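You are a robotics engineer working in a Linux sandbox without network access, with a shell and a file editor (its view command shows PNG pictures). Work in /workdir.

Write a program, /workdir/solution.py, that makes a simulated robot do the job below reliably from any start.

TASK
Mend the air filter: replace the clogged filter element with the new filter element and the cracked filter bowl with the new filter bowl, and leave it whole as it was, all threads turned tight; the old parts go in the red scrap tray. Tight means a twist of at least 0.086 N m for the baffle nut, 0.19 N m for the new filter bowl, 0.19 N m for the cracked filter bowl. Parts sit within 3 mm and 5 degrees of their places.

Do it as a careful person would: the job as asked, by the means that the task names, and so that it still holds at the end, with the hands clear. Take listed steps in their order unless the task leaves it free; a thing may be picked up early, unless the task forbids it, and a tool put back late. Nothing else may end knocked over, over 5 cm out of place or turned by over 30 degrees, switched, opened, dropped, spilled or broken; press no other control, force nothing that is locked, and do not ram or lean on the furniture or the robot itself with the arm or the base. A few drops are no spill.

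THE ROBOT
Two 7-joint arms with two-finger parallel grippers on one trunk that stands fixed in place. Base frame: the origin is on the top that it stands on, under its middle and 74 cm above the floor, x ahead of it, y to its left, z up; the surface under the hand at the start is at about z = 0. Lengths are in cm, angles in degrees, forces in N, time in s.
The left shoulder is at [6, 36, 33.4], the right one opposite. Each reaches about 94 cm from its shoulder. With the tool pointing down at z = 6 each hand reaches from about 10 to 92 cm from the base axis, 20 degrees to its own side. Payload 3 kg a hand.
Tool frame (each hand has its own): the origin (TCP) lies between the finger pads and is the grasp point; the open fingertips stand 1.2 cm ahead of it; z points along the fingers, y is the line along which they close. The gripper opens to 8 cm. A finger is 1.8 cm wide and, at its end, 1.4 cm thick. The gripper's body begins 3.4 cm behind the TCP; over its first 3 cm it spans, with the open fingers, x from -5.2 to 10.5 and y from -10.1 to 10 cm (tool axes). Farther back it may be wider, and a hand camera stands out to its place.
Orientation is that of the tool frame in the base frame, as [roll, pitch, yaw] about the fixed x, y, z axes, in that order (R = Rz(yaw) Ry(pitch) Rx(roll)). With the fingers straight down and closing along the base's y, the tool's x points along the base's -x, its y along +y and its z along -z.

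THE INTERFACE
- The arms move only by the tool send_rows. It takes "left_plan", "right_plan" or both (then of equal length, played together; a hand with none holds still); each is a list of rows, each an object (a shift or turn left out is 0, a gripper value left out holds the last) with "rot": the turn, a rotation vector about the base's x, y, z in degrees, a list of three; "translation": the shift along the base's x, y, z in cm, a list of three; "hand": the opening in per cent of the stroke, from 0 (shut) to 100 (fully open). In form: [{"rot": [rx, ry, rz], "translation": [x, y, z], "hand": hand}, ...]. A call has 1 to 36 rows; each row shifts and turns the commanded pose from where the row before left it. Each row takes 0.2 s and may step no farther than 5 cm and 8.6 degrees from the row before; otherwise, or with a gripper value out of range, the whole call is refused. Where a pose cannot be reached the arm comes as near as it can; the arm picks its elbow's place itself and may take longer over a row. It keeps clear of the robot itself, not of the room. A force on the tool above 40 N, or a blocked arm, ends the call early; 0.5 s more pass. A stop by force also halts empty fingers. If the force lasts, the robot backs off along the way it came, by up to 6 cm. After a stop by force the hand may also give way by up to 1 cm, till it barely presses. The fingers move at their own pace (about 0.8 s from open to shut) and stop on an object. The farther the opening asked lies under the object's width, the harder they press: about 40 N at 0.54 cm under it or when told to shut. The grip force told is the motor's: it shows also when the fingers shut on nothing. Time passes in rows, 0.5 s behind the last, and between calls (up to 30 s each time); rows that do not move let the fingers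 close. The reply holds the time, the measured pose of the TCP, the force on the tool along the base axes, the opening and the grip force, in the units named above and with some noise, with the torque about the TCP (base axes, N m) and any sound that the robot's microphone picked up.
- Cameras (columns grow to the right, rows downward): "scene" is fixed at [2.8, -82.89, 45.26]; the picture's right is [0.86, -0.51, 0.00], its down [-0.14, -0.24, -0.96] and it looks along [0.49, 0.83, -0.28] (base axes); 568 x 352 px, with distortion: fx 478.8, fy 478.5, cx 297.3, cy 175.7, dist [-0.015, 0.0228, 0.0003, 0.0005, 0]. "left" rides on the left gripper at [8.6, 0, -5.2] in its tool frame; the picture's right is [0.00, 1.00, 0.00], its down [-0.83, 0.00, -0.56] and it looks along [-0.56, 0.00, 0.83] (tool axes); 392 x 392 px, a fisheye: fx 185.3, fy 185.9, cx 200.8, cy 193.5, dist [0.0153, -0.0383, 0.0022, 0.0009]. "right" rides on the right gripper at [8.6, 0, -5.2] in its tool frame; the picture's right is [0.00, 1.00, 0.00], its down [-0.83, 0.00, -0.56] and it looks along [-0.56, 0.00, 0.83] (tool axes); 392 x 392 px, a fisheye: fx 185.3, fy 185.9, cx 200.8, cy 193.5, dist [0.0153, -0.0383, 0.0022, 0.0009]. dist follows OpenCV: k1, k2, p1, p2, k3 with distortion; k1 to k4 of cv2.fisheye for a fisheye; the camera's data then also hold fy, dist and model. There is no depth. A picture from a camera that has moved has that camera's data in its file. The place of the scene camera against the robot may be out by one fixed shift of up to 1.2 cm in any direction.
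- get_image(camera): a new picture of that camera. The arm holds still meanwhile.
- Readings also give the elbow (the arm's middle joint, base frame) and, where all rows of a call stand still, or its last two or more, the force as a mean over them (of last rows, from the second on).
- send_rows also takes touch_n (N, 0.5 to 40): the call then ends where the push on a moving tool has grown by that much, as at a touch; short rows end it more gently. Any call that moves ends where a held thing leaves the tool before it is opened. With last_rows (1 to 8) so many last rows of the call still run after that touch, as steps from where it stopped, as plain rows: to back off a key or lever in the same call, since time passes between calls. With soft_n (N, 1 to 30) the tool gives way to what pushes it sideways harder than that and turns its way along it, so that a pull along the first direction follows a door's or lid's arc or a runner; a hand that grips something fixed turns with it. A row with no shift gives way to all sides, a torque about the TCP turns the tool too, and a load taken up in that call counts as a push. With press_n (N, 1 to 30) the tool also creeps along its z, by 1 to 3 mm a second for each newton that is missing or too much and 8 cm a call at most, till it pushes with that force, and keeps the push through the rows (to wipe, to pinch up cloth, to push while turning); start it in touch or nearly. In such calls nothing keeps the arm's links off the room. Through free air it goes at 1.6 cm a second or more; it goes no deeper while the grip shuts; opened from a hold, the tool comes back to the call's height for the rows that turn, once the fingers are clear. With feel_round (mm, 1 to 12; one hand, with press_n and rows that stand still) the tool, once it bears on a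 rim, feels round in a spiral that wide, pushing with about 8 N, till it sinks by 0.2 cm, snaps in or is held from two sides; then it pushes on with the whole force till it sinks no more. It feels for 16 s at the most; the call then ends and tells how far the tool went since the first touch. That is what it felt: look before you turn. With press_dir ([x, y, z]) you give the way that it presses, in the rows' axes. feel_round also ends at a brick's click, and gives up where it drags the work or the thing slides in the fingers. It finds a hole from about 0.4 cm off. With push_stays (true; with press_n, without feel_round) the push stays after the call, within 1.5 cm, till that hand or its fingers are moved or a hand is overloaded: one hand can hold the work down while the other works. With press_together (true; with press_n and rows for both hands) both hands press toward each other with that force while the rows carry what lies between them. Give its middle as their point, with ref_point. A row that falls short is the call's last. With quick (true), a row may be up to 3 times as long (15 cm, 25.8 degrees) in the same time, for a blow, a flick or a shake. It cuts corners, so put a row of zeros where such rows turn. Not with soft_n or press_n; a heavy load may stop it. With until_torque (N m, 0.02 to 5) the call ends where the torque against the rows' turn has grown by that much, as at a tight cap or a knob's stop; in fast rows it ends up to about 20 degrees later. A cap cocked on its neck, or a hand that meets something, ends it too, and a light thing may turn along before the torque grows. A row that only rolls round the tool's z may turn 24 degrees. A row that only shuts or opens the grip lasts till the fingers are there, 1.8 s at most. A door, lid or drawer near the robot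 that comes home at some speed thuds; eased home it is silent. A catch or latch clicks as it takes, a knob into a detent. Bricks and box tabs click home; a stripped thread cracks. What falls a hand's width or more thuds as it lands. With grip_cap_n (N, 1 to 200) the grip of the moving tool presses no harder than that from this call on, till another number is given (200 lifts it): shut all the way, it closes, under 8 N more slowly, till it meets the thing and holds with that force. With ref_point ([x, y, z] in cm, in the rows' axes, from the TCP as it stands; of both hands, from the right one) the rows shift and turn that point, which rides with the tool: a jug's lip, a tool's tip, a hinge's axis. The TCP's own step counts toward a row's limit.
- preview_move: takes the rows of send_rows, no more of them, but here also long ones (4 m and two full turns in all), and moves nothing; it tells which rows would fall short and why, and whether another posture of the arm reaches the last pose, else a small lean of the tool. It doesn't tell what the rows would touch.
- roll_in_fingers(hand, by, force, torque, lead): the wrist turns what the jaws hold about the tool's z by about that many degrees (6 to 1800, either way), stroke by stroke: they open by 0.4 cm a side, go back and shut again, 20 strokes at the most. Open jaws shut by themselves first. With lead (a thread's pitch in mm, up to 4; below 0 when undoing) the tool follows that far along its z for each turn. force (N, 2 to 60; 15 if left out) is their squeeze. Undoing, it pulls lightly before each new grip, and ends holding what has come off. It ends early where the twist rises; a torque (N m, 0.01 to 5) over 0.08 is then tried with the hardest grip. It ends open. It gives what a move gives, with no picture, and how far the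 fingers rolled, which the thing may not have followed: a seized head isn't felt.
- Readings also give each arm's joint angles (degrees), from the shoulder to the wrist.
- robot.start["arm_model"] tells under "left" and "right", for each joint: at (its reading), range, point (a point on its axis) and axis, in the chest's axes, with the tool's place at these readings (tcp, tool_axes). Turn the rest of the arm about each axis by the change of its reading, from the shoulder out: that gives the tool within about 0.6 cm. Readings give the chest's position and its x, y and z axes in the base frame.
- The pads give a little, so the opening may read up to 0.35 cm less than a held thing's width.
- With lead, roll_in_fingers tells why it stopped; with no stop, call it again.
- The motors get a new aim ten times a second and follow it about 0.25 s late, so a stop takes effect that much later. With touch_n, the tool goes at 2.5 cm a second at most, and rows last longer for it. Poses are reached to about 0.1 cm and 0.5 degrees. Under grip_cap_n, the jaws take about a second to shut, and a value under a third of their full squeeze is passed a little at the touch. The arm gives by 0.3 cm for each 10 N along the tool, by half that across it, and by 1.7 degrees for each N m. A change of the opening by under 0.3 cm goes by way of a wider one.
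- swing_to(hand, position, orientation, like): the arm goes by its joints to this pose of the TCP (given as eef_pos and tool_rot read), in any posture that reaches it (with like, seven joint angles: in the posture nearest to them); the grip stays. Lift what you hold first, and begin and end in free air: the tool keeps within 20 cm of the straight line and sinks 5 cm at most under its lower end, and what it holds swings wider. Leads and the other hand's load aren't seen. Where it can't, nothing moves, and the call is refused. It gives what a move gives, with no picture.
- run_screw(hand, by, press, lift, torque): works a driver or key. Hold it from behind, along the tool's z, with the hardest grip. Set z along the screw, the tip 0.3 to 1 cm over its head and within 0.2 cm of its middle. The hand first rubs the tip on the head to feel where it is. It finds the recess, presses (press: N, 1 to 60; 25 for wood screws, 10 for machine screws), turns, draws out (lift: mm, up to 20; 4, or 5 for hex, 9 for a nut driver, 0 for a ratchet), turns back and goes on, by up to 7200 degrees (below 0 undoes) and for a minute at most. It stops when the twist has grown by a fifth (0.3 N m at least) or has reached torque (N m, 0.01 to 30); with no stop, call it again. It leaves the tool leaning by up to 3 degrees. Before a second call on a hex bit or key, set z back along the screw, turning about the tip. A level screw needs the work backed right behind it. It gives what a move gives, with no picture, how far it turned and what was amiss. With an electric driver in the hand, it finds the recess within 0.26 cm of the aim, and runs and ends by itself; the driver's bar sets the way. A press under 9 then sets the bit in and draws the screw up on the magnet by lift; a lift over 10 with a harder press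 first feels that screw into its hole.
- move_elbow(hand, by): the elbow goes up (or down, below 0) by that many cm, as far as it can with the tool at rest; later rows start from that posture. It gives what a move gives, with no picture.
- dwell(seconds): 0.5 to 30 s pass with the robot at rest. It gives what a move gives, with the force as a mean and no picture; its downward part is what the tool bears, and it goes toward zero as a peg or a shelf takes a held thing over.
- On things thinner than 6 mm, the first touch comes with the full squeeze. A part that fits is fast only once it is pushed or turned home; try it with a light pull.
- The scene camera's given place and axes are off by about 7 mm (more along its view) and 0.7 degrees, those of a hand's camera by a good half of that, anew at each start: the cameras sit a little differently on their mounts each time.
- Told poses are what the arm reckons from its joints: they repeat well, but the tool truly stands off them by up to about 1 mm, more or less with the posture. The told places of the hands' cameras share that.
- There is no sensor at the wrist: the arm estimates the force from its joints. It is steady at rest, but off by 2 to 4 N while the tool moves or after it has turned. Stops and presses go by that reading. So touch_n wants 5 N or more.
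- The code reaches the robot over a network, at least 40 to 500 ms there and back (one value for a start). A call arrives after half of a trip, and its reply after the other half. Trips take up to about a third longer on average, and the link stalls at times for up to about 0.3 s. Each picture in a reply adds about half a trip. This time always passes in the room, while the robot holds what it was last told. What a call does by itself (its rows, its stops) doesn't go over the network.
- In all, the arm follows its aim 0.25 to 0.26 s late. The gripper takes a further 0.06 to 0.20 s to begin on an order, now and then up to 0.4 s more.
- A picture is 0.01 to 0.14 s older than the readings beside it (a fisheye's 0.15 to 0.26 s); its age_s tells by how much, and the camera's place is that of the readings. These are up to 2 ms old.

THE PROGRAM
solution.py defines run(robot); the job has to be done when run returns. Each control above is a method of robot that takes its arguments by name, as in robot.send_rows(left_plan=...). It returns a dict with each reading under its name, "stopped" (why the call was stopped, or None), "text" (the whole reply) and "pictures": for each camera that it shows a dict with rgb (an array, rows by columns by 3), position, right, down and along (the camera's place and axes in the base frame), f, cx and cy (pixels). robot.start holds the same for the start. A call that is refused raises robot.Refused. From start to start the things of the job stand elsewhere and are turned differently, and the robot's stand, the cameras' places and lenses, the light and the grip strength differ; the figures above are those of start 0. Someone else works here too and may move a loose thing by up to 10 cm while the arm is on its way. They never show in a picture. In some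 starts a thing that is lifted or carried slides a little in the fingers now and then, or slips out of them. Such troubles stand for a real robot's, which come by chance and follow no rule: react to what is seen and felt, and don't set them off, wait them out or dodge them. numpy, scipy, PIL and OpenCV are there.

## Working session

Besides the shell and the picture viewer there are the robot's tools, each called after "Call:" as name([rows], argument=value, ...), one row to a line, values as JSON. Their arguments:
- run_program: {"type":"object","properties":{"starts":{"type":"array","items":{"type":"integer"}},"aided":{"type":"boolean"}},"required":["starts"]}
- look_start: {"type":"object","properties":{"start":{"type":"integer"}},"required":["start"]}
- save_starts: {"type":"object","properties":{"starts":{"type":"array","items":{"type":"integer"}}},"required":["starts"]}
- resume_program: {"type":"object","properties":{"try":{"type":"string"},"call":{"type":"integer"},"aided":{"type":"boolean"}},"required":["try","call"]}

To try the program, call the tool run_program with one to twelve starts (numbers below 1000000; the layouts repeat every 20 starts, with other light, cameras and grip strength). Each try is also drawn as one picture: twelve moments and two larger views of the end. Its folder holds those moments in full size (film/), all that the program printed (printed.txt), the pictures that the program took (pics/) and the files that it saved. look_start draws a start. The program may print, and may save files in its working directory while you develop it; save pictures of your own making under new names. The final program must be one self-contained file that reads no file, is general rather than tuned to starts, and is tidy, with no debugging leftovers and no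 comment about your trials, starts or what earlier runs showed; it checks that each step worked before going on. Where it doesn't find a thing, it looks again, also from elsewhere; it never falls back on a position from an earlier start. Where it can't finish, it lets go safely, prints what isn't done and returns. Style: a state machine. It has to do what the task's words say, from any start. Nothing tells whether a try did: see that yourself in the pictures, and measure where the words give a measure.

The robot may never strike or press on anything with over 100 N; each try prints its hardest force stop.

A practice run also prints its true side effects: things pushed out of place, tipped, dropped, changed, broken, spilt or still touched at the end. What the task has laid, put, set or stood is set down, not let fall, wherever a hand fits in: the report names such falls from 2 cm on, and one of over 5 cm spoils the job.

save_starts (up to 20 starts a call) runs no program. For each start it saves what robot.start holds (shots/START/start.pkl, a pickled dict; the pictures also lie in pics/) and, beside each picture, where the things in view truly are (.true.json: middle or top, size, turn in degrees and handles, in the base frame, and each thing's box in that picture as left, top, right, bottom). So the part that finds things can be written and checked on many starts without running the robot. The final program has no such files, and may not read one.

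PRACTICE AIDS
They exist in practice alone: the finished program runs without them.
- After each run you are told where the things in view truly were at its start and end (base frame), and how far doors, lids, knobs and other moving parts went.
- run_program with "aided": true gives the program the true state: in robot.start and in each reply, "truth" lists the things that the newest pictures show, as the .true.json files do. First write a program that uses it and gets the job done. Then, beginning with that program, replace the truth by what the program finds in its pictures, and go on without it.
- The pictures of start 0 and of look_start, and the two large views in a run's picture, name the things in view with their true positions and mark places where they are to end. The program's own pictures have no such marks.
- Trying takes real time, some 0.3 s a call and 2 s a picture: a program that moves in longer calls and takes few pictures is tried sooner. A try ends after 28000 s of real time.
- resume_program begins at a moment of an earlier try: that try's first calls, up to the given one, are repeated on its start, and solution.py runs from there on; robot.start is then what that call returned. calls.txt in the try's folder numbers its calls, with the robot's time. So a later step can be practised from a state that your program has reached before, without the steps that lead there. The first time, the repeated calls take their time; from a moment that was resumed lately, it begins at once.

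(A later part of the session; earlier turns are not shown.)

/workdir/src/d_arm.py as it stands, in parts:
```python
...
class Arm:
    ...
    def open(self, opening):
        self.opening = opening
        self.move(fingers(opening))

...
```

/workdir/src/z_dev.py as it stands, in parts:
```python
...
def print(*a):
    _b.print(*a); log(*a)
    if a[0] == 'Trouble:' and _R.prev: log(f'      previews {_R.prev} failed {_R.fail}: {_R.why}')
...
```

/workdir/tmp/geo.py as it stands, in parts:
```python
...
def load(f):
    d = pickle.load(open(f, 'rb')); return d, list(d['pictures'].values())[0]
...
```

```bash
cd /workdir; cat src/e_plan.py src/f_job.py src/z_dev.py
```

```text
# ---------------------------------------------------------------------------- planning

HUBS = ((30.0, 0.0), (36.0, -14.0), (28.0, 14.0))
TILTS = (0, -15, 15, -30, 30, -45, -60)
NEAREST_WRIST, FARTHEST_WRIST = 30.5, 80.0   # level distance from the shoulder
ABOVE_LOOSE_PARTS = 11.5                     # height of the tool at which the fingers pass over them


def hover_over(pose, part):
    """The pose from which the hand comes down on the part, and to which it lifts it."""
    if part.place == Place.FILTER:
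        return at_height(pose, part.shape.clear + part.shape.grip)
    return at_height(pose, max(pose[2] + 7.0, ABOVE_LOOSE_PARTS))


def unlike(ranked):
    """Leaves out the poses that are close to a better one."""
    kept = []
    for cost, pose in ranked:
        if all(np.abs((pose - other) / [2.5, 2.5, 2.5, 20, 10]).max() > 1 for other in kept):
            kept.append(pose)
            yield cost, pose


class Planner:
    """Finds the poses at which a hand fits in, and the ways between them."""

    def __init__(self, room, worker):
        self.room, self.worker = room, worker

    def leg(self, arm, start, goal, opening, load):
        """The lowest way up, across and down that keeps clear of things."""
        for z in np.arange(max(start[2], goal[2]), 60.0, 2.0):
            ends = at_height(start, z), at_height(goal, z)
            poses = between(*ends, int(np.abs((ends[1] - ends[0]) / [2, 2, 2, 10, 10]).max()) + 1)
            gaps, _ = self.room.clearance(arm, np.vstack([ends[0], poses, goal]), opening, load=load)
            if gaps[:-1].min() > np.clip(min(gaps[0], gaps[-1]) - 0.1, 1.0, 2.0):
                return [pose for pose, last in zip((*ends, goal), (start, *ends)) if np.abs(pose - last).max() > 0.01]
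        return None

    def ways(self, arm, start, goal, opening, load):
        """The straight way, then ways by a point between the arms at which the hand turns."""
        for hub in (None, *HUBS):
            stations = [start, goal]
            if hub is not None:
                turn = between(make_pose([*hub, 0], *start[3:]), make_pose([*hub, 0], *goal[3:]), 12)
                z = next(z for z in np.arange(max(min(start[2], goal[2]), 14.0), 200.0, 2.0) if z > 50 or
                         self.room.clearance(arm, raised(turn, z), opening, load=load)[0].min() > 2.0)
                stations[1:1] = [make_pose([*hub, z], *pose[3:]) for pose in (start, goal)]
            legs = [self.leg(arm, *ends, opening, load) for ends in zip(stations, stations[1:])]
            if None not in legs:
                yield sum(legs, [])

    def way_to(self, arm, goal, onward=(), opening=None):
        """A way to the goal that the arm can go, and go on from through the onward poses."""
        for way in self.ways(arm, arm.aim, goal, opening or arm.opening, arm.load):
            if not way + list(onward) or arm.reaches(way + list(onward)):
                return way
        return None

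    def ranked(self, arm, poses, opening, but=None, load=None, extra=0.0):
        """Those of the poses at which the hand fits in, with their costs, the most comfortable first."""
        poses = np.array(poses)
        gaps, off_robot = self.room.clearance(arm, poses, opening, but, load)
        wrists = poses[:, :3] - WRIST_BEHIND * tool_frame(poses).as_matrix()[:, :, 2]
        reach = np.linalg.norm((wrists - arm.shoulder)[:, :2], axis=1)
        cost = (np.abs(poses[:, 4]) / 8 + np.abs(poses[:, 3] - arm.easy_yaw) / 90 + extra
                + 2 * np.maximum(2.5 - gaps, 0) + np.maximum(4 - off_robot, 0)
                + np.maximum(NEAREST_WRIST + 2.5 - reach, 0))
        least = 0.3 if arm.load else 0.6
        fits = (gaps > least) & (off_robot > -1.5) & (reach > NEAREST_WRIST) & (reach < FARTHEST_WRIST)
        return [(cost[k], poses[k]) for k in np.argsort(cost) if fits[k]]

    def grasps(self, arm, part, tilt):
        poses = [make_pose(part.foot + UP * part.shape.grip, yaw, tilt) for yaw in arm.yaws]
        return self.ranked(arm, poses, part.shape.opening, but=part)

    def poses_over(self, arm, load, spots, costs, tilt, opening):
        """Ranked poses that set the load down on one of the spots."""
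        offsets = np.array([load.pose_over(np.zeros(3), yaw, tilt) for yaw in arm.yaws])
        poses = (np.pad(spots, ((0, 0), (0, 2)))[:, None] + offsets).reshape(-1, 5)
        ranked = self.ranked(arm, poses, opening, load.part, load, np.repeat(costs, len(offsets)))
        return list(islice(unlike(ranked), 12))

    def in_tray(self, arm, load, tilt):
        shape = load.part.shape
        shares = np.array(list(product(np.linspace(-1, 1, 5), repeat=2)))
        spots = np.column_stack([shares * (TRAY_INSIDE - shape.radius - 1.3), np.full(len(shares), TRAY_FLOOR)])
        costs = 0.3 * (2 - np.abs(shares).sum(1))
        return self.poses_over(arm, load, from_local(spots, self.room.tray), costs, tilt, shape.width + 1.2)

    def on_table(self, arm, load, tilt):
        """Spots on open table, best where both arms get at the part and the worker can turn about it."""
        room, part = self.room, load.part
        spots = np.array(list(product(np.arange(18.0, 55, 2), np.arange(-32.0, 33, 2), [0.0])))
        free = np.minimum(room.gaps(spots, part), room.outside_tray(spots))
        usable = (free > 4.5) & (np.linalg.norm((spots - self.worker.shoulder)[:, :2], axis=1) > 33)
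        spots, free = spots[usable], free[usable]
        turns = self.worker.easy_yaw + np.arange(-90, 91, 30)
        poses = np.array([make_pose(spot + UP * part.shape.grip, yaw) for spot in spots for yaw in turns])
        gaps, _ = room.clearance(self.worker, poses, part.shape.opening, but=part)
        gaps = np.minimum(gaps, 3).reshape(len(spots), -1)
        quarter = np.max([gaps[:, k:k + 4].min(1) for k in range(4)], 0)
        off_helper = np.linalg.norm((spots - self.worker.shoulder * [1, -1, 1])[:, :2], axis=1)
        costs = (2 * (3 - quarter) + 0.3 * (3 - np.maximum(gaps.min(1), 0)) + 0.3 * np.maximum(8 + part.shape.height / 2 - free, 0)
                 + 0.1 * np.maximum(33 - off_helper, 0) + np.linalg.norm(spots[:, :2] - room.filter, axis=1) / 30)
        best = np.argsort(costs)[:20]
        return self.poses_over(arm, load, spots[best], costs[best], tilt, part.shape.opening)

    def carries(self, arm, part, goals):
        """Grasps of the part, each with the poses that goals() gives to set it down at; the best first."""
        found = []
        for tilt in TILTS:
            grasps = self.grasps(arm, part, tilt)
            ends = grasps and goals(arm, Load.gripped(part, grasps[0][1]), tilt)
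            if ends:
                found += [(cost + ends[0][0], grasp, [end for _, end in ends]) for cost, grasp in grasps]
        return sorted(found, key=lambda carry: carry[0])

    def first_carry(self, arm, part, carries):
        """The first grasp that the arm reaches and can go on from to one of its ends, and the way there."""
        hopeless = set()
        for _, grasp, ends in carries[:60]:
            hover = hover_over(grasp, part)
            way = grasp[4] not in hopeless and self.way_to(arm, hover, [grasp, hover], part.shape.opening)
            if way or way == []:
                load = Load.gripped(part, grasp)
                if not ends or any(arm.reaches(way + [grasp, hover] + rest + [end]) for end in ends
                                   for rest in islice(self.ways(arm, hover, raised(end, 4.0), part.shape.width, load), 2)):
                    return grasp, way
                hopeless.add(grasp[4])
        return None


# ---------------------------------------------------------------------------- the job

LOOKOUTS = ([27, 0, 36], [32, 18, 34], [36, -14, 34])


class State(Enum):
    SURVEY = auto()
    FEEL_AXIS = auto()
    NEXT_STEP = auto()
    UNSCREW = auto()
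    SCRAP = auto()
    SET_ASIDE = auto()
    FETCH = auto()
    SEAT = auto()
    START_THREAD = auto()
    TIGHTEN = auto()
    SEARCH = auto()
    RECOVER = auto()
    INSPECT = auto()
    GIVE_UP = auto()
    DONE = auto()


class Job:
    def __init__(self, robot):
        self.room = room = Room()
        self.worker, self.helper = Arm(robot, 'right'), Arm(robot, 'left')
        self.arm = self.worker
        self.eyes = Eyes(robot, room)
        self.planner = Planner(room, self.worker)
        self.stroke = None
        self.troubles = 0
        self.agenda = [(State.UNSCREW, room.old_bowl), (State.SET_ASIDE, room.old_bowl),
                       (State.UNSCREW, room.nut), (State.SET_ASIDE, room.nut),
                       (State.SCRAP, room.old_element), (State.SCRAP, room.old_bowl),
                       (State.SEAT, room.new_element),
                       (State.START_THREAD, room.nut), (State.TIGHTEN, room.nut),
                       (State.START_THREAD, room.new_bowl), (State.TIGHTEN, room.new_bowl)]

    @property
    def part(self):
        """The part that the present step is about."""
        return self.agenda[0][1]

    # ------------------------------------------------------------------------ going about

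    def go(self, way):
        arrived = self.arm.move(*way)
        self.check_held()
        if not arrived:
            raise Trouble('the arm was stopped on its way')
        self.arm.trim()

    def travel(self, goal):
        way = self.planner.way_to(self.arm, goal)
        if way is None:
            raise Trouble('there is no way for the arm')
        self.go(way)

    def park(self, arm):
        """Lifts the hand up and out to its own side."""
        arm.move(at_height(arm.aim, max(arm.aim[2], 45)), make_pose([38, 40 * arm.sign, 55], 0),
                 make_pose([30, 42 * arm.sign, 75], 0))

    def use(self, arm):
        """Makes this the arm at work; the other one keeps out of its way."""
        if arm is not self.arm:
            self.travel(make_pose([*HUBS[0], 40], 0))
            self.park(self.arm)
            self.arm = arm
            self.go([make_pose([38, 40 * arm.sign, 55], 0), make_pose([*HUBS[0], 40], 0)])

    def over_filter(self, shape, foot, yaw):
        """The pose at which the hand holds a part on the filter's axis, its foot at that height."""
        return make_pose(self.room.on_axis(foot + shape.grip), yaw)

    # ------------------------------------------------------------------------ handling

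    def check_held(self):
        load = self.arm.load
        if load and abs(self.arm.read('width') - load.part.shape.width) > 0.45:
            raise Dropped(f'the {load.part.name} has left the fingers')

    def close_on(self, part):
        if abs(self.arm.shut(part.shape.squeeze) - part.shape.width) > 0.3:
            raise Trouble(f'the fingers missed the {part.name}')

    def approach(self, part, choose):
        """Brings the open fingers round the part, at the grasp that choose() gives with its way."""
        arm = self.arm
        for _ in range(6):
            choice = choose()
            if choice is None:
                return False
            grasp, way = choice
            arm.opening = part.shape.opening
            self.go([fingers(arm.opening)] + way)
            if part.place != Place.FILTER:
                before = part.foot
                if self.eyes.look(arm, part):
                    continue
                grasp = grasp + [*(part.foot - before), 0, 0]
                self.go([at_height(grasp, arm.aim[2])])
            if not arm.lower(grasp[2], gently_from=0.0):
                raise Trouble(f'the fingers do not get round the {part.name}')
            if part.place == Place.FILTER or self.eyes.is_between_fingers(arm, part):
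                return True
            self.go([hover_over(arm.aim, part)])
            self.eyes.look(arm, part)
        raise Trouble(f'the {part.name} does not stay where it is')

    def lift(self, part):
        """Lifts the part that the fingers are shut on."""
        arm = self.arm
        hover = hover_over(arm.aim, part)
        arm.load, arm.opening = Load.gripped(part, arm.pose), part.shape.width
        part.place = Place.HAND
        self.eyes.note_hold(arm)
        arm.move(raised(arm.aim, 1.0), stride=0.4)
        self.check_held()
        self.go([hover])

    def pick_for(self, part, goals):
        """Picks the part up, with either arm, in such a way that it can be brought to one of the goals."""
        def cost(arm):
            carries = self.planner.carries(arm, part, goals)
            return carries[0][0] + (0 if arm is self.worker else 8.0) if carries else np.inf

        costs = {arm: cost(arm) for arm in (self.worker, self.helper)}
        for arm in sorted(costs, key=costs.get):
            if np.isfinite(costs[arm]):
                self.use(arm)
                if self.approach(part, lambda: self.planner.first_carry(
                        arm, part, self.planner.carries(arm, part, goals))):
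                    self.close_on(part)
                    self.lift(part)
                    return True
        return False

    def let_go(self, place, opening):
        arm, part = self.arm, self.arm.load.part
        part.foot, part.axis = arm.load.placed(arm.pose)
        part.place, arm.load = place, None
        arm.open(opening)
        self.go([hover_over(arm.aim, part)])

    def put(self, goals, place):
        """Sets the held part down at the best of the goals that the arm reaches."""
        arm, part = self.arm, self.arm.load.part
        for _ in range(5):
            ends = [end for _, end in goals(arm, arm.load, round(arm.aim[4]))]
            choices = ((end, self.planner.way_to(arm, raised(end, 4.0), [end, raised(end, 9.0)])) for end in ends)
            end, way = next((choice for choice in choices if choice[1] is not None), (None, None))
            if end is None:
                return False
            spot = end[:3] - arm.load.pose_over(np.zeros(3), *end[3:])[:3]
            self.go(way)
            if self.eyes.look(arm):
                continue
            self.eyes.check_hold(arm)
            end = arm.load.pose_over(spot, *end[3:])
            arm.lower(end[2] - 0.05, gently_from=1.2)
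            self.check_held()
            if arm.aim[2] > end[2] + 1.8:
                raise Trouble(f'something is in the way of the {part.name}')
            self.let_go(place, part.shape.width + 1.2 if place == Place.TRAY else part.shape.opening)
            self.eyes.look(arm, part)
            return True
        raise Trouble(f'the {part.name} cannot be set down')

    def move_to_open_table(self, part):
        if not self.arm.load and not self.pick_for(part, self.planner.on_table):
            raise Trouble(f'the {part.name} is out of reach')
        if not self.put(self.planner.on_table, Place.TABLE):
            raise Trouble(f'there is no room for the {part.name}')

    def bring_over_filter(self, part, yaw):
        """Brings the held part over the filter's axis."""
        arm = self.arm
        self.travel(arm.load.pose_over(self.room.on_axis(part.shape.clear + 1.0), yaw))
        self.eyes.check_hold(arm)
        self.go([arm.load.pose_over(self.room.on_axis(part.shape.clear), yaw)])

    # ------------------------------------------------------------------------ states

    def survey(self):
        self.park(self.helper)
        self.go([at_height(self.arm.aim, 38)])
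        for point in LOOKOUTS:
            self.go([make_pose(point, 0)])
            self.eyes.survey(self.arm)
        return State.FEEL_AXIS

    def feel_axis(self):
        """Chooses the stroke of the wrist, and finds the axis by gripping the old bowl from two sides."""
        arm, room, bowl = self.arm, self.room, self.room.old_bowl
        for span, shift in product((180, 135, 90), (0, 45, -45, 75, -75)):
            low, high = arm.easy_yaw + shift - span / 2, arm.easy_yaw + shift + span / 2
            sweep = [self.over_filter(BOWL, BOWL.seat - 0.3, yaw) for yaw in np.linspace(low, high, 13)]
            if room.clearance(arm, sweep, BOWL.opening, but=bowl)[0].min() > 1.0:
                way = self.planner.way_to(arm, self.over_filter(BOWL, BOWL.clear, high), [sweep[-1], sweep[0]])
                if way is not None:
                    break
        else:
            raise Trouble('the hand cannot turn about the filter')
        self.stroke = low, high
        self.go(way)
        for yaw in (high, low + 90):
            self.go([self.over_filter(BOWL, BOWL.clear, yaw)])
            self.eyes.look(arm, bowl)
        if not arm.lower(BOWL.seat + BOWL.grip, gently_from=0.0):
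            raise Trouble('the fingers do not get round the old bowl')
        for yaw in (low + 90, low, low + 90, low):
            arm.move(fingers(6.0), self.over_filter(BOWL, BOWL.seat, arm.aim[3]),
                     self.over_filter(BOWL, BOWL.seat, yaw))
            self.close_on(bowl)
            closing = heading(yaw + 90)[:2]
            room.set_filter(room.filter + closing * (closing @ (arm.position[:2] - room.filter)))
        arm.open(6.0)
        self.eyes.calibrate(arm, bowl)
        self.go([self.over_filter(BOWL, BOWL.clear, low)])
        self.eyes.calibrate(arm, bowl)
        return State.NEXT_STEP

    def next_step(self):
        if not self.agenda:
            return State.INSPECT
        if self.troubles > 5:
            return State.GIVE_UP
        if self.part.place == Place.UNKNOWN:
            return State.SEARCH
        return self.agenda[0][0]

    def step_done(self):
        self.agenda.pop(0)
        self.troubles = 0
        return State.NEXT_STEP

    def surround(self, part, yaw):
        """Brings the worker's open fingers round a part that is on the filter."""
        self.use(self.worker)
        pose = self.over_filter(part.shape, part.shape.seat, yaw)
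        self.arm.open(part.shape.width + 1.2)
        if np.abs(self.arm.aim - pose)[:3].max() > 1.0:
            self.travel(hover_over(pose, part))
            self.eyes.look(self.arm, part)
            if not self.arm.lower(pose[2]):
                raise Trouble(f'the fingers do not get round the {part.name}')

    def unscrew(self):
        """Turns the part by strokes of the wrist until it follows a light pull, and lifts it off."""
        arm, part, shape = self.worker, self.part, self.part.shape
        low, high = self.stroke
        lead = shape.pitch * (high - low) / 360
        self.surround(part, low)
        self.eyes.calibrate(arm, part)
        for count in range(int(1.6 * shape.thread / lead) + 1):
            foot = shape.seat + min(count * lead, shape.thread)
            back = [self.over_filter(shape, foot, arm.aim[3]), fingers(shape.width + 1.2)] if count else []
            arm.move(*back, self.over_filter(shape, foot, low), fingers(0),
                     self.over_filter(shape, foot + lead, high), grip_cap_n=30 if count else 36)
            if abs(arm.read('width') - shape.width) > 0.3:
                raise Trouble(f'the fingers missed the {part.name}')
            if (count + 1) * lead > 0.65 * shape.thread and arm.follows_pull():
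                part.foot = self.room.on_axis(arm.position[2] - shape.grip)
                self.step_done()
                self.lift(part)
                return State.NEXT_STEP
        raise Trouble(f'the {part.name} does not come off')

    def scrap(self):
        part = self.part
        if part.place == Place.TRAY:
            return self.step_done()
        if not ((self.arm.load or self.pick_for(part, self.planner.in_tray))
                and self.put(self.planner.in_tray, Place.TRAY)):
            self.count_trouble()
            self.move_to_open_table(part)
        return State.NEXT_STEP

    def set_aside(self):
        if self.part.place in (Place.HAND, Place.FILTER):
            self.move_to_open_table(self.part)
        return self.step_done()

    def fetch(self):
        """Takes the part from straight above, after squeezing it from a second side if there is room."""
        arm, part, shape = self.worker, self.part, self.part.shape
        grasps = lambda: [(cost, grasp, None) for cost, grasp in self.planner.grasps(arm, part, 0)]
        if grasps():
            self.use(arm)
        if not grasps() or not self.approach(part, lambda: self.planner.first_carry(arm, part, grasps())):
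            self.count_trouble()
            self.move_to_open_table(part)
            return State.NEXT_STEP
        self.close_on(part)
        yaws = [grasp[3] for _, grasp, _ in grasps()]
        for turn in sorted((90, -90), key=lambda turn: abs(arm.aim[3] + turn - arm.easy_yaw)):
            second = arm.aim + [0, 0, 0, turn, 0]
            if (all(np.isclose(yaws, arm.aim[3] + turn * k / 6, atol=2).any() for k in range(7))
                    and arm.reaches([second, hover_over(second, part)])):
                arm.move(fingers(shape.opening), second)
                self.close_on(part)
                part.foot = np.array([*arm.position[:2], part.foot[2]])
                break
        self.lift(part)
        return State.NEXT_STEP

    def seat(self):
        arm, part, shape = self.arm, self.part, self.part.shape
        if not arm.load:
            return State.FETCH
        self.bring_over_filter(part, np.clip(arm.aim[3], *self.stroke))
        home = arm.load.pose_over(self.room.on_axis(shape.seat), arm.aim[3])
        arm.lower(home[2] - 0.05, gently_from=1.2)
        self.check_held()
        self.eyes.check_hold(arm)
        self.let_go(Place.FILTER, shape.opening)
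        self.eyes.look(arm, part)
        return self.step_done()

    def start_thread(self):
        """Sets the part on its thread and screws it most of the way down."""
        arm, part, shape = self.arm, self.part, self.part.shape
        if not arm.load:
            return State.FETCH
        low, high = self.stroke
        lead, entry = shape.pitch * (high - low) / 360, shape.seat + shape.thread
        self.bring_over_filter(part, high)
        arm.lower(arm.load.pose_over(self.room.on_axis(entry - 0.15), high)[2], gently_from=1.0)
        self.check_held()
        self.eyes.check_hold(arm)
        turn = [arm.load.pose_over(self.room.on_axis(entry - 0.12 - lead * share), high + (low - high) * share)
                for share in np.linspace(0, 1, round((high - low) / 22.5) + 1)]
        arm.move(*turn)
        self.check_held()
        if arm.follows_pull():
            raise Trouble(f'the {part.name} has not taken its thread')
        arm.move(raised(turn[-1], 0.12))
        arm.load, part.place, part.foot = None, Place.FILTER, self.room.on_axis(shape.seat)
        self.step_done()
        for count in range(1, int((shape.thread / shape.pitch - 0.4) * 360 / (high - low))):
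            foot = entry - count * lead
            arm.move(fingers(shape.width + 1.2), self.over_filter(shape, foot, arm.aim[3]),
                     self.over_filter(shape, foot, high), fingers(0),
                     self.over_filter(shape, foot - lead, low), grip_cap_n=shape.squeeze)
            if abs(arm.read('width') - shape.width) > 0.3:
                raise Trouble(f'the fingers missed the {part.name}')
        return State.NEXT_STEP

    def tighten(self):
        arm, part, shape = self.worker, self.part, self.part.shape
        yaw = sum(self.stroke) / 2
        self.surround(part, yaw)
        for _ in range(9):
            arm.move(self.over_filter(shape, shape.seat + 0.04, yaw))
            if arm.turn_home(shape):
                break
        else:
            raise Trouble(f'the {part.name} does not get tight')
        arm.open(shape.opening)
        self.eyes.calibrate(arm, part)
        self.go([hover_over(self.over_filter(shape, shape.seat, arm.aim[3]), part)])
        self.eyes.look(arm, part)
        return self.step_done()

    def count_trouble(self):
        self.troubles += 1

    def search(self):
        self.count_trouble()
        if self.eyes.search(self.arm, self.part):
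            return State.NEXT_STEP
        for point in LOOKOUTS:
            self.travel(make_pose(point, 0))
            if self.eyes.search(self.arm, self.part):
                return State.NEXT_STEP
        return State.GIVE_UP

    def recover(self):
        """Gets the hand clear, with what it still holds; the step is then taken up anew."""
        arm = self.arm
        if arm.load and abs(arm.read('width') - arm.load.part.shape.width) > 0.45:
            arm.load.part.place, arm.load = Place.UNKNOWN, None
        if not arm.load:
            arm.open(max(arm.read('width') + 1.2, self.part.shape.width + 1.2))
        near_filter = np.linalg.norm(arm.aim[:2] - self.room.filter) < 6
        arm.move(at_height(arm.aim, max(arm.aim[2], 23.0 if near_filter else 13.5)), stride=2.0)
        self.eyes.look(arm)
        return State.NEXT_STEP

    def inspect(self):
        self.travel(make_pose(LOOKOUTS[0], 0))
        self.eyes.survey(self.arm)
        return State.DONE

    def give_up(self):
        print('Not done:', [(s.name, p.name) for s, p in self.agenda])
        return State.DONE

    def run(self):
        state = State.SURVEY
        while state != State.DONE:
            try:
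                state = getattr(self, state.name.lower())()
            except Trouble as trouble:
                print('Trouble:', trouble)
                self.count_trouble()
                state = State.RECOVER if self.stroke else State.GIVE_UP


def run(robot):
    Job(robot).run()


# ---- development wrapper
import pickle as _pickle, time as _time, builtins as _b
_LOG = open('log.txt', 'w')
def log(*a):
    _b.print(*a, file=_LOG, flush=True)
def print(*a):
    _b.print(*a); log(*a)
    if a[0] == 'Trouble:' and _R.prev: log(f'      previews {_R.prev} failed {_R.fail}: {_R.why}')
class _Log:
    def __init__(s, robot):
        s.r = robot; s.start = robot.start; s.Refused = robot.Refused; s.n = 0; s.k = 0; s.tag = ''; s.last = robot.start; s.prev = 0; s.fail = 0; s.side = 'right'; s.job = None; s.why = ''
    def __getattr__(s, name):
        def f(**k):
            r = getattr(s.r, name)(**k); s.n += 1
            if name == 'preview_move':
                s.prev += 1
                if 'every row is in reach' not in r:
                    s.fail += 1; s.why = r['text'][-170:].replace('\n', ' ')
                return r
            if s.prev:
                if s.fail: log(f'      previews {s.prev} failed {s.fail}: {s.why}')
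                s.prev = s.fail = 0
            if name == 'get_image':
                h = k['camera']; s.k += 1
                room = s.job.room; ld = s.job.arm.load
                state = dict(filter=room.filter, tray=room.tray, leaflet=room.leaflet, parts={p.name: (p.place.name, p.foot, p.axis) for p in room.parts}, load=ld and (ld.part.name, ld.foot, ld.axis), side=s.job.arm.side, opening=s.job.arm.opening)
                _pickle.dump(dict(pictures=r['pictures'], truth=r.get('truth'), tag=s.tag, state=state, reading={a: b for a, b in s.last.items() if a not in ('pictures', 'text', 'arm_model')}), open(f'p{s.k:03d}.pkl', 'wb'))
                log(f'{s.n:4d} PIC p{s.k:03d} {s.tag}', s.truth(r, ld))
                return r
            s.last = r
            h = k.get('hand') or ('left' if 'left_plan' in k else 'right' if 'right_plan' in k else s.side); s.side = h
            plan = k.get(h + '_plan', [])
            opts = {a: b for a, b in k.items() if 'plan' not in a}
            extra = {a: b for a, b in r.items() if not a.startswith(('left_', 'right_', 'chest', 'pic', 'text', 'truth', 'time', 'stopped', 'left j', 'right j', 'stops so', 'head'))}
            e = r[h + '_tool_rot']
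            line = [f"{s.n:4d} {r['time']:6.1f} {h[0]} n{len(plan)}", r[h + '_eef_pos'], 'yaw %.0f tilt %.0f' % ((e[2] % 360) - 180, e[1]), 'F', r[h + '_force'], 'Tz', r[h + '_wrist_torque'][2], 'w', r[h + '_width'], r[h + '_finger_force'], opts or '', ('STOP ' + r['stopped']) if r['stopped'] else '', extra or '']
            odd = (r['stopped'] and 'changed by' not in r['stopped'] and 'twist' not in r['stopped']) or any(a not in ('fingers rolled', 'strokes') for a in extra)
            (print if odd else log)(*line)
            return r
        return f
    def truth(s, r, ld):
        out = ''
        for t in r.get('truth') or []:
            if t['name'] in s.tag:
                out += f" {t['centre']} yaw {t['yaw']} tilt {t['tilt']} z {t['foot_top_z']}"
                if ld:
                    arm = s.job.arm
                    off = arm.orientation.inv().apply(np.array(t['centre']) - arm.position) - (ld.foot + ld.axis * ld.part.shape.height / 2)
                    out += ' INHAND %s' % np.round(off, 2)
                    if np.abs(off).max() > 0.17 or t['tilt'] > 1: print(f'### SLID p{s.k:03d}', s.tag, out)
        return out
def _trace(name):
    f = getattr(Job, name)
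    def g(self, *a, **k):
        log('==', name, self.part.name if self.agenda else '', 'cpu %.0f' % _time.process_time())
        if name in ('search', 'recover', 'give_up', 'inspect'): _b.print(name, end=' ')
        return f(self, *a, **k)
    setattr(Job, name, g)
for _s in State:
    if _s not in (State.DONE, State.NEXT_STEP): _trace(_s.name.lower())
_l, _g = Job.lift, Job.let_go
def _lift(self, part):
    _b.print('^%s:%s(%.0f,%.0f)' % (part.name[:1] + part.name.split()[-1][:1], self.arm.side[0], *self.arm.aim[3:]), end=' '); _l(self, part)
def _let_go(self, place, o):
    _b.print('v%s(%.0f,%.0f)' % (place.name[:2], *self.arm.aim[:2]), end=' '); _g(self, place, o)
Job.lift, Job.let_go = _lift, _let_go
def run(robot):
    np.set_printoptions(precision=2, suppress=True)
    global _R
    _R = r = _Log(robot); r.job = Job(r); r.job.run()
```

```bash
cd /workdir; cat tmp/mock.py tmp/geo.py tmp/mont.py tmp/show.sh; ls runs | head -100; nproc; free -g; python3 -c "import cv2,scipy,numpy,sys;print(cv2.__version__,scipy.__version__,numpy.__version__,sys.version)"
```

```text
import sys, pickle, json, glob, os, time, numpy as np
from scipy.spatial.transform import Rotation as R
os.makedirs('/tmp/mock', exist_ok=True); os.chdir('/tmp/mock')
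src = open('/workdir/solution.py').read()
G = {}; exec(compile(src, 'solution.py', 'exec'), G)
G['_pickle'] = type('P', (), dict(dump=staticmethod(lambda *a: None)))
class Mock:
    class Refused(Exception): pass
    def __init__(s, n):
        s.start = pickle.load(open(f'/workdir/shots/{n}/start.pkl', 'rb'))
        s.things = {}
        for f in glob.glob(f'/workdir/shots/{n}/pics/*.true.json'):
            for t in json.load(open(f))['things']: s.things[t['name']] = t
        L = LAY[n]
        def part(name, xy, z, h): s.things[name] = dict(name=name, centre=[*xy, z + h / 2], foot_top_z=[z, z + h], tilt=0, yaw=0, h=h)
        part('cracked filter bowl', L[0], 9, 8.6); part('baffle nut', L[0], 13.6, 1.6); part('clogged filter element', L[0], 10.4, 3.2)
        part('new filter element', L[1], 0, 3.2); part('new filter bowl', L[2], 0, 8.6)
        s.things.setdefault('red scrap tray', dict(name='red scrap tray', top=[*L[3], .4], yaw=-90))
        s.p = {h: np.array(s.start[h + '_eef_pos'], float) for h in ('left', 'right')}
        s.r = {h: R.from_euler('xyz', s.start[h + '_tool_rot'], degrees=True) for h in ('left', 'right')}
        s.w = dict(left=8, right=8); s.held = None; s.t = 0; s.turn = {}
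    def reply(s):
        d = dict(stopped=None, text='', time=s.t, truth=list(s.things.values()), pictures={})
        for h in s.p:
            d.update({h + '_eef_pos': list(np.round(s.p[h], 2)), h + '_tool_rot': list(s.r[h].as_euler('xyz', degrees=True)), h + '_force': [0, 0, s.fz], h + '_wrist_torque': [0, 0, 0], h + '_width': s.w[h], h + '_finger_force': 0})
        return d
    fz = 0
    def get_image(s, camera): return s.reply()
    def preview_move(s, **k):
        (h, plan), = k.items(); h = h[:-5]; p, r = s.p[h].copy(), s.r[h]
        sh = np.array([6, 36 if h == 'left' else -36, 33.4])
        for row in plan:
            for _ in range(10):
                p = p + np.array(row.get('translation', [0, 0, 0])) / 10; r = R.from_rotvec(np.array(row.get('rot', [0, 0, 0])) / 10, degrees=True) * r
                w = p - 20.7 * r.as_matrix()[:, 2]
                if np.linalg.norm(w - sh) < 30.1 or np.hypot(*w[:2]) < 8: return dict(text='no')
        return {'every row is in reach': True}
    def roll_in_fingers(s, **k):
        d = s.reply(); d['stopped'] = 'twist'; d['fingers rolled'] = 2; return d
    def send_rows(s, **k):
        h = 'left' if 'left_plan' in k else 'right'
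        for row in k[h + '_plan']:
            t = np.array(row.get('translation', [0, 0, 0.])); s.p[h] = s.p[h] + t; s.t += .2
            s.r[h] = R.from_rotvec(row.get('rot', [0, 0, 0]), degrees=True) * s.r[h]
            if s.held:
                T = s.things[s.held]; T['centre'] = list(np.array(T['centre']) + t); T['foot_top_z'] = [z + t[2] for z in T['foot_top_z']]
            if 'hand' in row:
                s.w[h] = row['hand'] * .08; s.held = None
                if row['hand'] == 0:
                    s.held = job.job.part.name; s.w[h] = job.job.part.shape.width
        s.fz = -10 if len(k[h + '_plan']) == 2 and k[h + '_plan'][1] == {} and 'translation' in k[h + '_plan'][0] and job.job.agenda[0][0].name == 'START_THREAD' else 0
        return s.reply()
LAY = [eval('[' + l.replace(';', ',') + ']') for l in '''(32,16);(50.5,12.1);(23.9,-2.9);(32,-15)|(27,21);(27.2,5);(36.5,12.4);(27,-10)|(32,11);(26.3,.2);(17.1,-.6);(32,-20)|(27,11);(11.5,2.6);(37.6,7.8);(38.6,-12.3)|(17,21);(29.9,24);(21.4,9.2);(19.3,-3.4)|(32,6);(47.5,-17.5);(9.8,-2.9);(32,-25)|(32,16);(27.7,1.2);(40.8,.5);(32,-15)|(32,16);(23.9,24.4);(30.6,3.4);(32,-15)|(17,16);(9.3,1.1);(32.4,-.2);(17,-15)|(22,16);(11.6,11.7);(34.8,8.8);(30.3,-9.7)|(32,6);(29.4,17.2);(50.8,-11.1);(27.6,-17.8)|(22,6);(31.5,7.6);(12.5,10);(22,-25)|(32,21);(22.4,19.5);(33.9,33.2);(32,-10)|(27,21);(16.7,13.6);(36.2,16.8);(27,-10)|(17,11);(1.5,10.1);(18.1,-2);(17,-20)|(27,6);(37,2.8);(37.7,-4.5);(32.2,-19.7)|(12,6);(15.9,-3.4);(24.1,4.2);(7.7,-17.3)|(27,11);(34.1,18.9);(28,-6.7);(27,-20)|(22,11);(26.4,-4.1);(9,4.6);(22,-20)|(22,16);(8.7,20.1);(34.1,1.2);(16.8,-1.8)'''.split('|')]
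if __name__ == '__main__':
  np.set_printoptions(precision=1, suppress=True)
  Job = G['Job']; _l = Job.lift; _g = Job.let_go
  def lift(self, part): print('[^', self.arm.side[0], self.arm.aim[3:].round(), end='] '); _l(self, part)
  def let_go(self, place, o): print('[v', self.arm.aim.round()[[0, 1, 3]], end='] '); _g(self, place, o)
  if '-v' in sys.argv: Job.lift = lift; Job.let_go = let_go
  for n in [int(a) for a in sys.argv[1:] if a != '-v'] or range(20):
    t = time.time(); print(n, end=': ')
    G['_R'] = job = G['_Log'](Mock(n)); job.job = G['Job'](job); job.job.run()
    print('%.0fs' % (time.time() - t))
import pickle, numpy as np, cv2
def load(f):
    d = pickle.load(open(f, 'rb')); return d, list(d['pictures'].values())[0]
def axes(p): return np.array([p['right'], p['down'], p['along']], float)
def project(p, X):
    c = (np.asarray(X, float) - p['position']) @ axes(p).T
    r = np.hypot(c[..., 0], c[..., 1]); t = np.arctan2(r, c[..., 2]); k = p['dist']
    td = t * (1 + k[0] * t**2 + k[1] * t**4 + k[2] * t**6 + k[3] * t**8)
    return np.stack([p['cx'] + p['f'] * td * c[..., 0] / r, p['cy'] + p['fy'] * td * c[..., 1] / r], -1)
def ray(p, uv):
    uv = np.asarray(uv, float); x = (uv[..., 0] - p['cx']) / p['f']; y = (uv[..., 1] - p['cy']) / p['fy']
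    td = np.hypot(x, y); k = p['dist']; t = td.copy()
    for _ in range(20): t = td / (1 + k[0] * t**2 + k[1] * t**4 + k[2] * t**6 + k[3] * t**8)
    return np.stack([np.sin(t) * x / td, np.sin(t) * y / td, np.cos(t)], -1) @ axes(p)
def at_z(p, uv, z):
    d = ray(p, uv); return p['position'] + d * ((z - p['position'][2]) / d[..., 2])[..., None]
def ortho(p, x0, x1, y0, y1, z, s):
    X, Y = np.meshgrid(np.arange(x1, x0, -1 / s), np.arange(y1, y0, -1 / s), indexing='ij')
    uv = project(p, np.stack([X, Y, np.full_like(X, z)], -1)).astype(np.float32)
    return cv2.remap(p['rgb'][:, :, ::-1], uv[..., 0], uv[..., 1], cv2.INTER_CUBIC)
def box(lo, hi):
    E = []
    for a in range(3):
        for u in (0, 1):
            for v in (0, 1):
                P = np.zeros((12, 3)); b, c = [k for k in range(3) if k != a]
                P[:, a] = np.linspace(lo[a], hi[a], 12); P[:, b] = (lo, hi)[u][b]; P[:, c] = (lo, hi)[v][c]; E.append(P)
    return E
def draw(p, curves, win, s, gain=1.4):
    x0, y0, x1, y1 = win
    im = cv2.resize(np.clip(p['rgb'][y0:y1, x0:x1, ::-1] * gain, 0, 255).astype(np.uint8), None, fx=s, fy=s, interpolation=cv2.INTER_CUBIC)
    for C, col in curves:
        uv = (project(p, C) - [x0, y0] + 0.5) * s - 0.5
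        cv2.polylines(im, [np.round(uv * 16).astype(np.int32)], False, col, 1, cv2.LINE_AA, 4)
    return im
import sys,pickle,cv2,numpy as np
# usage: mont.py out scale cols files...
out=sys.argv[1]; sc=float(sys.argv[2]); cols=int(sys.argv[3])
ims=[]
for f in sys.argv[4:]:
    if f.endswith('.pkl'):
        d=pickle.load(open(f,'rb')); d=d.get('pictures',{'x':d}); im=list(d.values())[0]['rgb'][:,:,::-1].copy()
    else: im=cv2.imread(f)
    im=cv2.resize(im,None,fx=sc,fy=sc,interpolation=cv2.INTER_CUBIC)
    cv2.putText(im,f.split('/')[-1][:-4],(3,14),0,0.5,(0,255,255),1)
    ims.append(im)
H=max(i.shape[0] for i in ims); W=max(i.shape[1] for i in ims)
rows=(len(ims)+cols-1)//cols
M=np.zeros((rows*H,cols*W,3),np.uint8)
for k,i in enumerate(ims): M[k//cols*H:k//cols*H+i.shape[0],k%cols*W:k%cols*W+i.shape[1]]=i
cv2.imwrite(out,M)
cut -c1-${2:-170} $1/log.txt | sed "s/{'grip_cap_n': /cap/; s/{'touch_n': 8.0}/T/; s/STOP stopped in row.*changed.*/TOUCH/" | awk '{printf "%s%s", ($1=="off"?" ":"\n"), $0}' | sed 's/  */ /g; s/,//g'
002_start1
003_start0
004_start0
005_start0
006_start0
007_start0
008_start0
009_start0
010_start0
011_start0
012_start14
013_start14
014_start1
015_start1
016_start1
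017_start1
018_start1
019_start10
019_start14
019_start16
019_start18
019_start19
019_start8
020_start7
021_start102
021_start103
021_start105
021_start108
021_start111
021_start112
021_start114
021_start115
021_start116
021_start117
021_start118
021_start119
022_start120
022_start123
022_start124
022_start126
022_start128
022_start129
022_start131
022_start133
022_start134
022_start136
022_start137
022_start138
2
               total        used        free      shared  buff/cache   available
Mem:               3           0           3           0           0           3
Swap:              0           0           0
4.12.0 1.16.1 2.3.5 3.13.15 (main, Aug  5 2026, 12:25:43) [GCC 15.3.0]
```

```bash
cd /workdir; ls runs/022_start124 runs/022_start123; cat runs/022_start124/log.txt | cut -c1-260 | head -60
```

```text
runs/022_start123:
calls.txt
film
film.png
log.txt
p001.pkl
p002.pkl
p003.pkl
p004.pkl
p005.pkl
p006.pkl
p007.pkl
p008.pkl
p009.pkl
p010.pkl
p011.pkl
p012.pkl
p013.pkl
p014.pkl
p015.pkl
p016.pkl
p017.pkl
p018.pkl
p019.pkl
p020.pkl
p021.pkl
p022.pkl
p023.pkl
p024.pkl
p025.pkl
p026.pkl
p027.pkl
p028.pkl
p029.pkl
p030.pkl
p031.pkl
p032.pkl
p033.pkl
p034.pkl
p035.pkl
p036.pkl
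p037.pkl
p038.pkl
p039.pkl
p040.pkl
p041.pkl
p042.pkl
p043.pkl
p044.pkl
p045.pkl
p046.pkl
p047.pkl
p048.pkl
p049.pkl
p050.pkl
pics
printed.txt
solution.py

runs/022_start124:
calls.txt
film
film.png
log.txt
p001.pkl
p002.pkl
p003.pkl
p004.pkl
p005.pkl
p006.pkl
p007.pkl
p008.pkl
p009.pkl
p010.pkl
pics
printed.txt
solution.py
== survey cracked filter bowl cpu 0
   1    3.5 l n13 [30.03, 41.93, 74.93] yaw -0 tilt 0 F [-1.6, -0.8, -1.5] Tz -0.07 w 7.99 0.0   
   2    4.6 r n1 [48.24, 5.55, 38.01] yaw 0 tilt 0 F [-1.1, 0.4, 0.4] Tz -0.08 w 7.99 0.1   
   3    6.7 r n6 [26.96, -0.03, 35.94] yaw 0 tilt 0 F [2.5, 0.1, -0.4] Tz 0.16 w 7.99 0.1   
   4 PIC p001 survey 
   5    9.2 r n5 [31.98, 17.99, 34.0] yaw 0 tilt 0 F [1.2, -0.5, -1.4] Tz -0.02 w 7.99 0.0   
   6 PIC p002 survey 
   7   12.8 r n9 [35.97, -14.06, 33.99] yaw 0 tilt 0 F [-0.5, -0.9, 0.9] Tz -0.05 w 7.99 0.1   
   8 PIC p003 survey 
== feel_axis cracked filter bowl cpu 0
      previews 10 failed 9: ght hand would fall short: row 4, 5, 6, 7, 8 (row 4: the arm would meet the other arm; short by 11.7 cm and 0.0 degrees; another posture of the arm reaches the last pose)
  19   23.0 r n20 [17.06, 20.98, 22.21] yaw 135 tilt -0 F [-0.2, 1.4, -1.4] Tz 0.12 w 7.99 0.1   
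  20   24.1 r n1 [17.1, 20.93, 22.21] yaw 135 tilt 0 F [-0.2, 1.7, -1.3] Tz 0.11 w 7.99 0.0   
  21 PIC p004 look cracked filter bowl  [17.0, 21.0, 13.3] yaw -90.0 tilt 0 z [9.0, 17.6]
  22   26.1 r n4 [17.12, 20.9, 22.19] yaw 98 tilt 0 F [-2.5, 3.0, -1.9] Tz 0.14 w 7.99 0.0   {'right hand out of reach, approached as far as the arm can': 'row 2 (row 2: the arm would meet the other arm; short by 0.0 cm and 9.0 degrees)'}
Trouble: the arm was stopped on its way
== recover cracked filter bowl cpu 1
  23   27.4 r n1 [17.11, 20.9, 22.18] yaw 99 tilt 0 F [-2.6, 3.1, -1.9] Tz 0.1 w 7.99 0.1   
  24   28.6 r n1 [17.11, 20.9, 22.18] yaw 99 tilt 0 F [-2.7, 2.9, -1.8] Tz 0.11 w 7.99 0.1   {'right hand out of reach, approached as far as the arm can': 'row 1 (row 1: the arm would meet the other arm; short by 0.8 cm and 0.0 degrees)'}
  25 PIC p005 look 
== unscrew cracked filter bowl cpu 1
  26   30.8 r n1 [17.11, 20.9, 22.18] yaw 99 tilt 0 F [-2.4, 3.0, -1.6] Tz 0.11 w 5.59 0.0   
Trouble: there is no way for the arm
      previews 4 failed 4: right hand would fall short: row 6 (row 6: the arm would meet the other arm; short by 3.2 cm and 0.0 degrees; no clear posture reaches the last pose from here)
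== recover cracked filter bowl cpu 1
      previews 4 failed 4: right hand would fall short: row 6 (row 6: the arm would meet the other arm; short by 3.2 cm and 0.0 degrees; no clear posture reaches the last pose from here)
  31   34.0 r n1 [17.11, 20.9, 22.18] yaw 99 tilt 0 F [-2.5, 2.9, -1.5] Tz 0.1 w 6.81 0.0   
  32   35.1 r n1 [17.11, 20.9, 22.18] yaw 99 tilt 0 F [-2.7, 3.2, -1.7] Tz 0.07 w 6.81 0.2   {'right hand out of reach, approached as far as the arm can': 'row 1 (row 1: the arm would meet the other arm; short by 0.8 cm and 0.0 degrees)'}
  33 PIC p006 look 
== unscrew cracked filter bowl cpu 1
  34   37.0 r n1 [17.11, 20.9, 22.18] yaw 99 tilt 0 F [-2.7, 3.2, -1.9] Tz 0.13 w 5.59 0.0   
Trouble: there is no way for the arm
      previews 4 failed 4: right hand would fall short: row 6 (row 6: the arm would meet the other arm; short by 3.2 cm and 0.0 degrees; no clear posture reaches the last pose from here)
== recover cracked filter bowl cpu 1
      previews 4 failed 4: right hand would fall short: row 6 (row 6: the arm would meet the other arm; short by 3.2 cm and 0.0 degrees; no clear posture reaches the last pose from here)
  39   40.2 r n1 [17.11, 20.9, 22.18] yaw 99 tilt 0 F [-3.2, 2.9, -1.8] Tz 0.13 w 6.81 0.0   
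  40   41.3 r n1 [17.11, 20.9, 22.18] yaw 99 tilt 0 F [-3.3, 2.6, -2.0] Tz 0.13 w 6.81 0.1   {'right hand out of reach, approached as far as the arm can': 'row 1 (row 1: the arm would meet the other arm; short by 0.8 cm and 0.0 degrees)'}
  41 PIC p007 look 
== unscrew cracked filter bowl cpu 1
  42   43.2 r n1 [17.11, 20.9, 22.18] yaw 99 tilt 0 F [-2.6, 2.7, -1.9] Tz 0.14 w 5.59 0.0   
Trouble: there is no way for the arm
      previews 4 failed 4: right hand would fall short: row 6 (row 6: the arm would meet the other arm; short by 3.2 cm and 0.0 degrees; no clear posture reaches the last pose from here)
== recover cracked filter bowl cpu 1
      previews 4 failed 4: right hand would fall short: row 6 (row 6: the arm would meet the other arm; short by 3.2 cm and 0.0 degrees; no clear posture reaches the last pose from here)
  47   46.7 r n1 [17.11, 20.9, 22.18] yaw 99 tilt 0 F [-2.6, 2.4, -2.1] Tz 0.05 w 6.81 0.1   
  48   47.8 r n1 [17.11, 20.9, 22.18] yaw 99 tilt 0 F [-2.9, 2.3, -2.3] Tz 0.03 w 6.81 0.1   {'right hand out of reach, approached as far as the arm can': 'row 1 (row 1: the arm would meet the other arm; short by 0.8 cm and 0.0 degrees)'}
  49 PIC p008 look 
== unscrew cracked filter bowl cpu 1
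  50   49.9 r n1 [17.11, 20.9, 22.18] yaw 99 tilt 0 F [-3.1, 2.3, -2.7] Tz 0.04 w 5.59 0.0   
Trouble: there is no way for the arm
      previews 4 failed 4: right hand would fall short: row 6 (row 6: the arm would meet the other arm; short by 3.2 cm and 0.0 degrees; no clear posture reaches the last pose from here)
== recover cracked filter bowl cpu 1
      previews 4 failed 4: right hand would fall short: row 6 (row 6: the arm would meet the other arm; short by 3.2 cm and 0.0 degrees; no clear posture reaches the last pose from here)
  55   52.9 r n1 [17.11, 20.9, 22.18] yaw 99 tilt 0 F [-3.4, 2.8, -2.9] Tz 0.03 w 6.81 0.0   
  56   54.1 r n1 [17.11, 20.9, 22.18] yaw 99 tilt 0 F [-3.2, 2.8, -2.6] Tz -0.03 w 6.81 0.1   {'right hand out of reach, approached as far as the arm can': 'row 1 (row 1: the arm would meet the other arm; short by 0.8 cm and 0.0 degrees)'}
  57 PIC p009 look 
== unscrew cracked filter bowl cpu 1
  58   56.2 r n1 [17.11, 20.9, 22.18] yaw 99 tilt 0 F [-3.4, 2.7, -2.4] Tz -0.02 w 5.59 0.1   
Trouble: there is no way for the arm
      previews 4 failed 4: right hand would fall short: row 6 (row 6: the arm would meet the other arm; short by 3.2 cm and 0.0 degrees; no clear posture reaches the last pose from here)
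```

```bash
cd /workdir; python3 tmp/mont.py tmp/a.png 1.0 2 shots/4/pics/*scene.png shots/12/pics/*scene.png shots/4/pics/*left.png shots/12/pics/*left.png; python3 - <<'E'
import pickle,numpy as np
d=pickle.load(open('runs/022_start124/p004.pkl','rb'))
print({k:v for k,v in d['reading'].items() if 'joint' in k or 'elbow' in k})
s=pickle.load(open('shots/4/start.pkl','rb'))
print(s['arm_model']['left'])
E
```

```text
{'left_joint angles': [-17.4, -29.7, 1.6, 80.3, 0.9, 129.4, -15.5], 'left_elbow': [-2.02, 33.29, 64.89], 'right_joint angles': [67.4, 13.1, 11.9, 119.0, -3.5, 48.2, -53.7], 'right_elbow': [10.2, -21.5, 62.3], "right joints allow a turn about the tool's z of": [30.0, -20.0]}
{'at': [-3.45, -41.39, -2.83, 147.02, -2.03, 74.33, -5.18], 'range': [[-164.0, 164.0], [-99.0, 99.0], [-164.0, 164.0], [6.0, 174.0], [-164.0, 164.0], [-33.0, 179.0], [-209.0, 119.0]], 'point': [[6.0, 36.0, 0.0], [6.0, 36.0, 0.0], [-14.86, 34.74, 23.71], [-8.71, 35.52, 29.16], [30.31, 39.25, 26.74], [30.31, 39.25, 26.74], [39.08, 40.04, 16.04]], 'axis': [[0.0, 0.0, -1.0], [-0.0602, 0.9982, 0.0], [0.66, 0.0398, -0.7502], [-0.0971, 0.9947, -0.0326], [-0.9592, -0.0847, 0.2698], [-0.0876, 0.9962, 0.0015], [-0.0001, -0.0015, 1.0]], 'slides': [False, False, False, False, False, False, False], 'tcp': [39.08, 40.05, 6.04], 'tool_axes': [[-1.0, 0.0026, -0.0001], [0.0026, 1.0, 0.0015], [0.0001, 0.0015, -1.0]]}
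```

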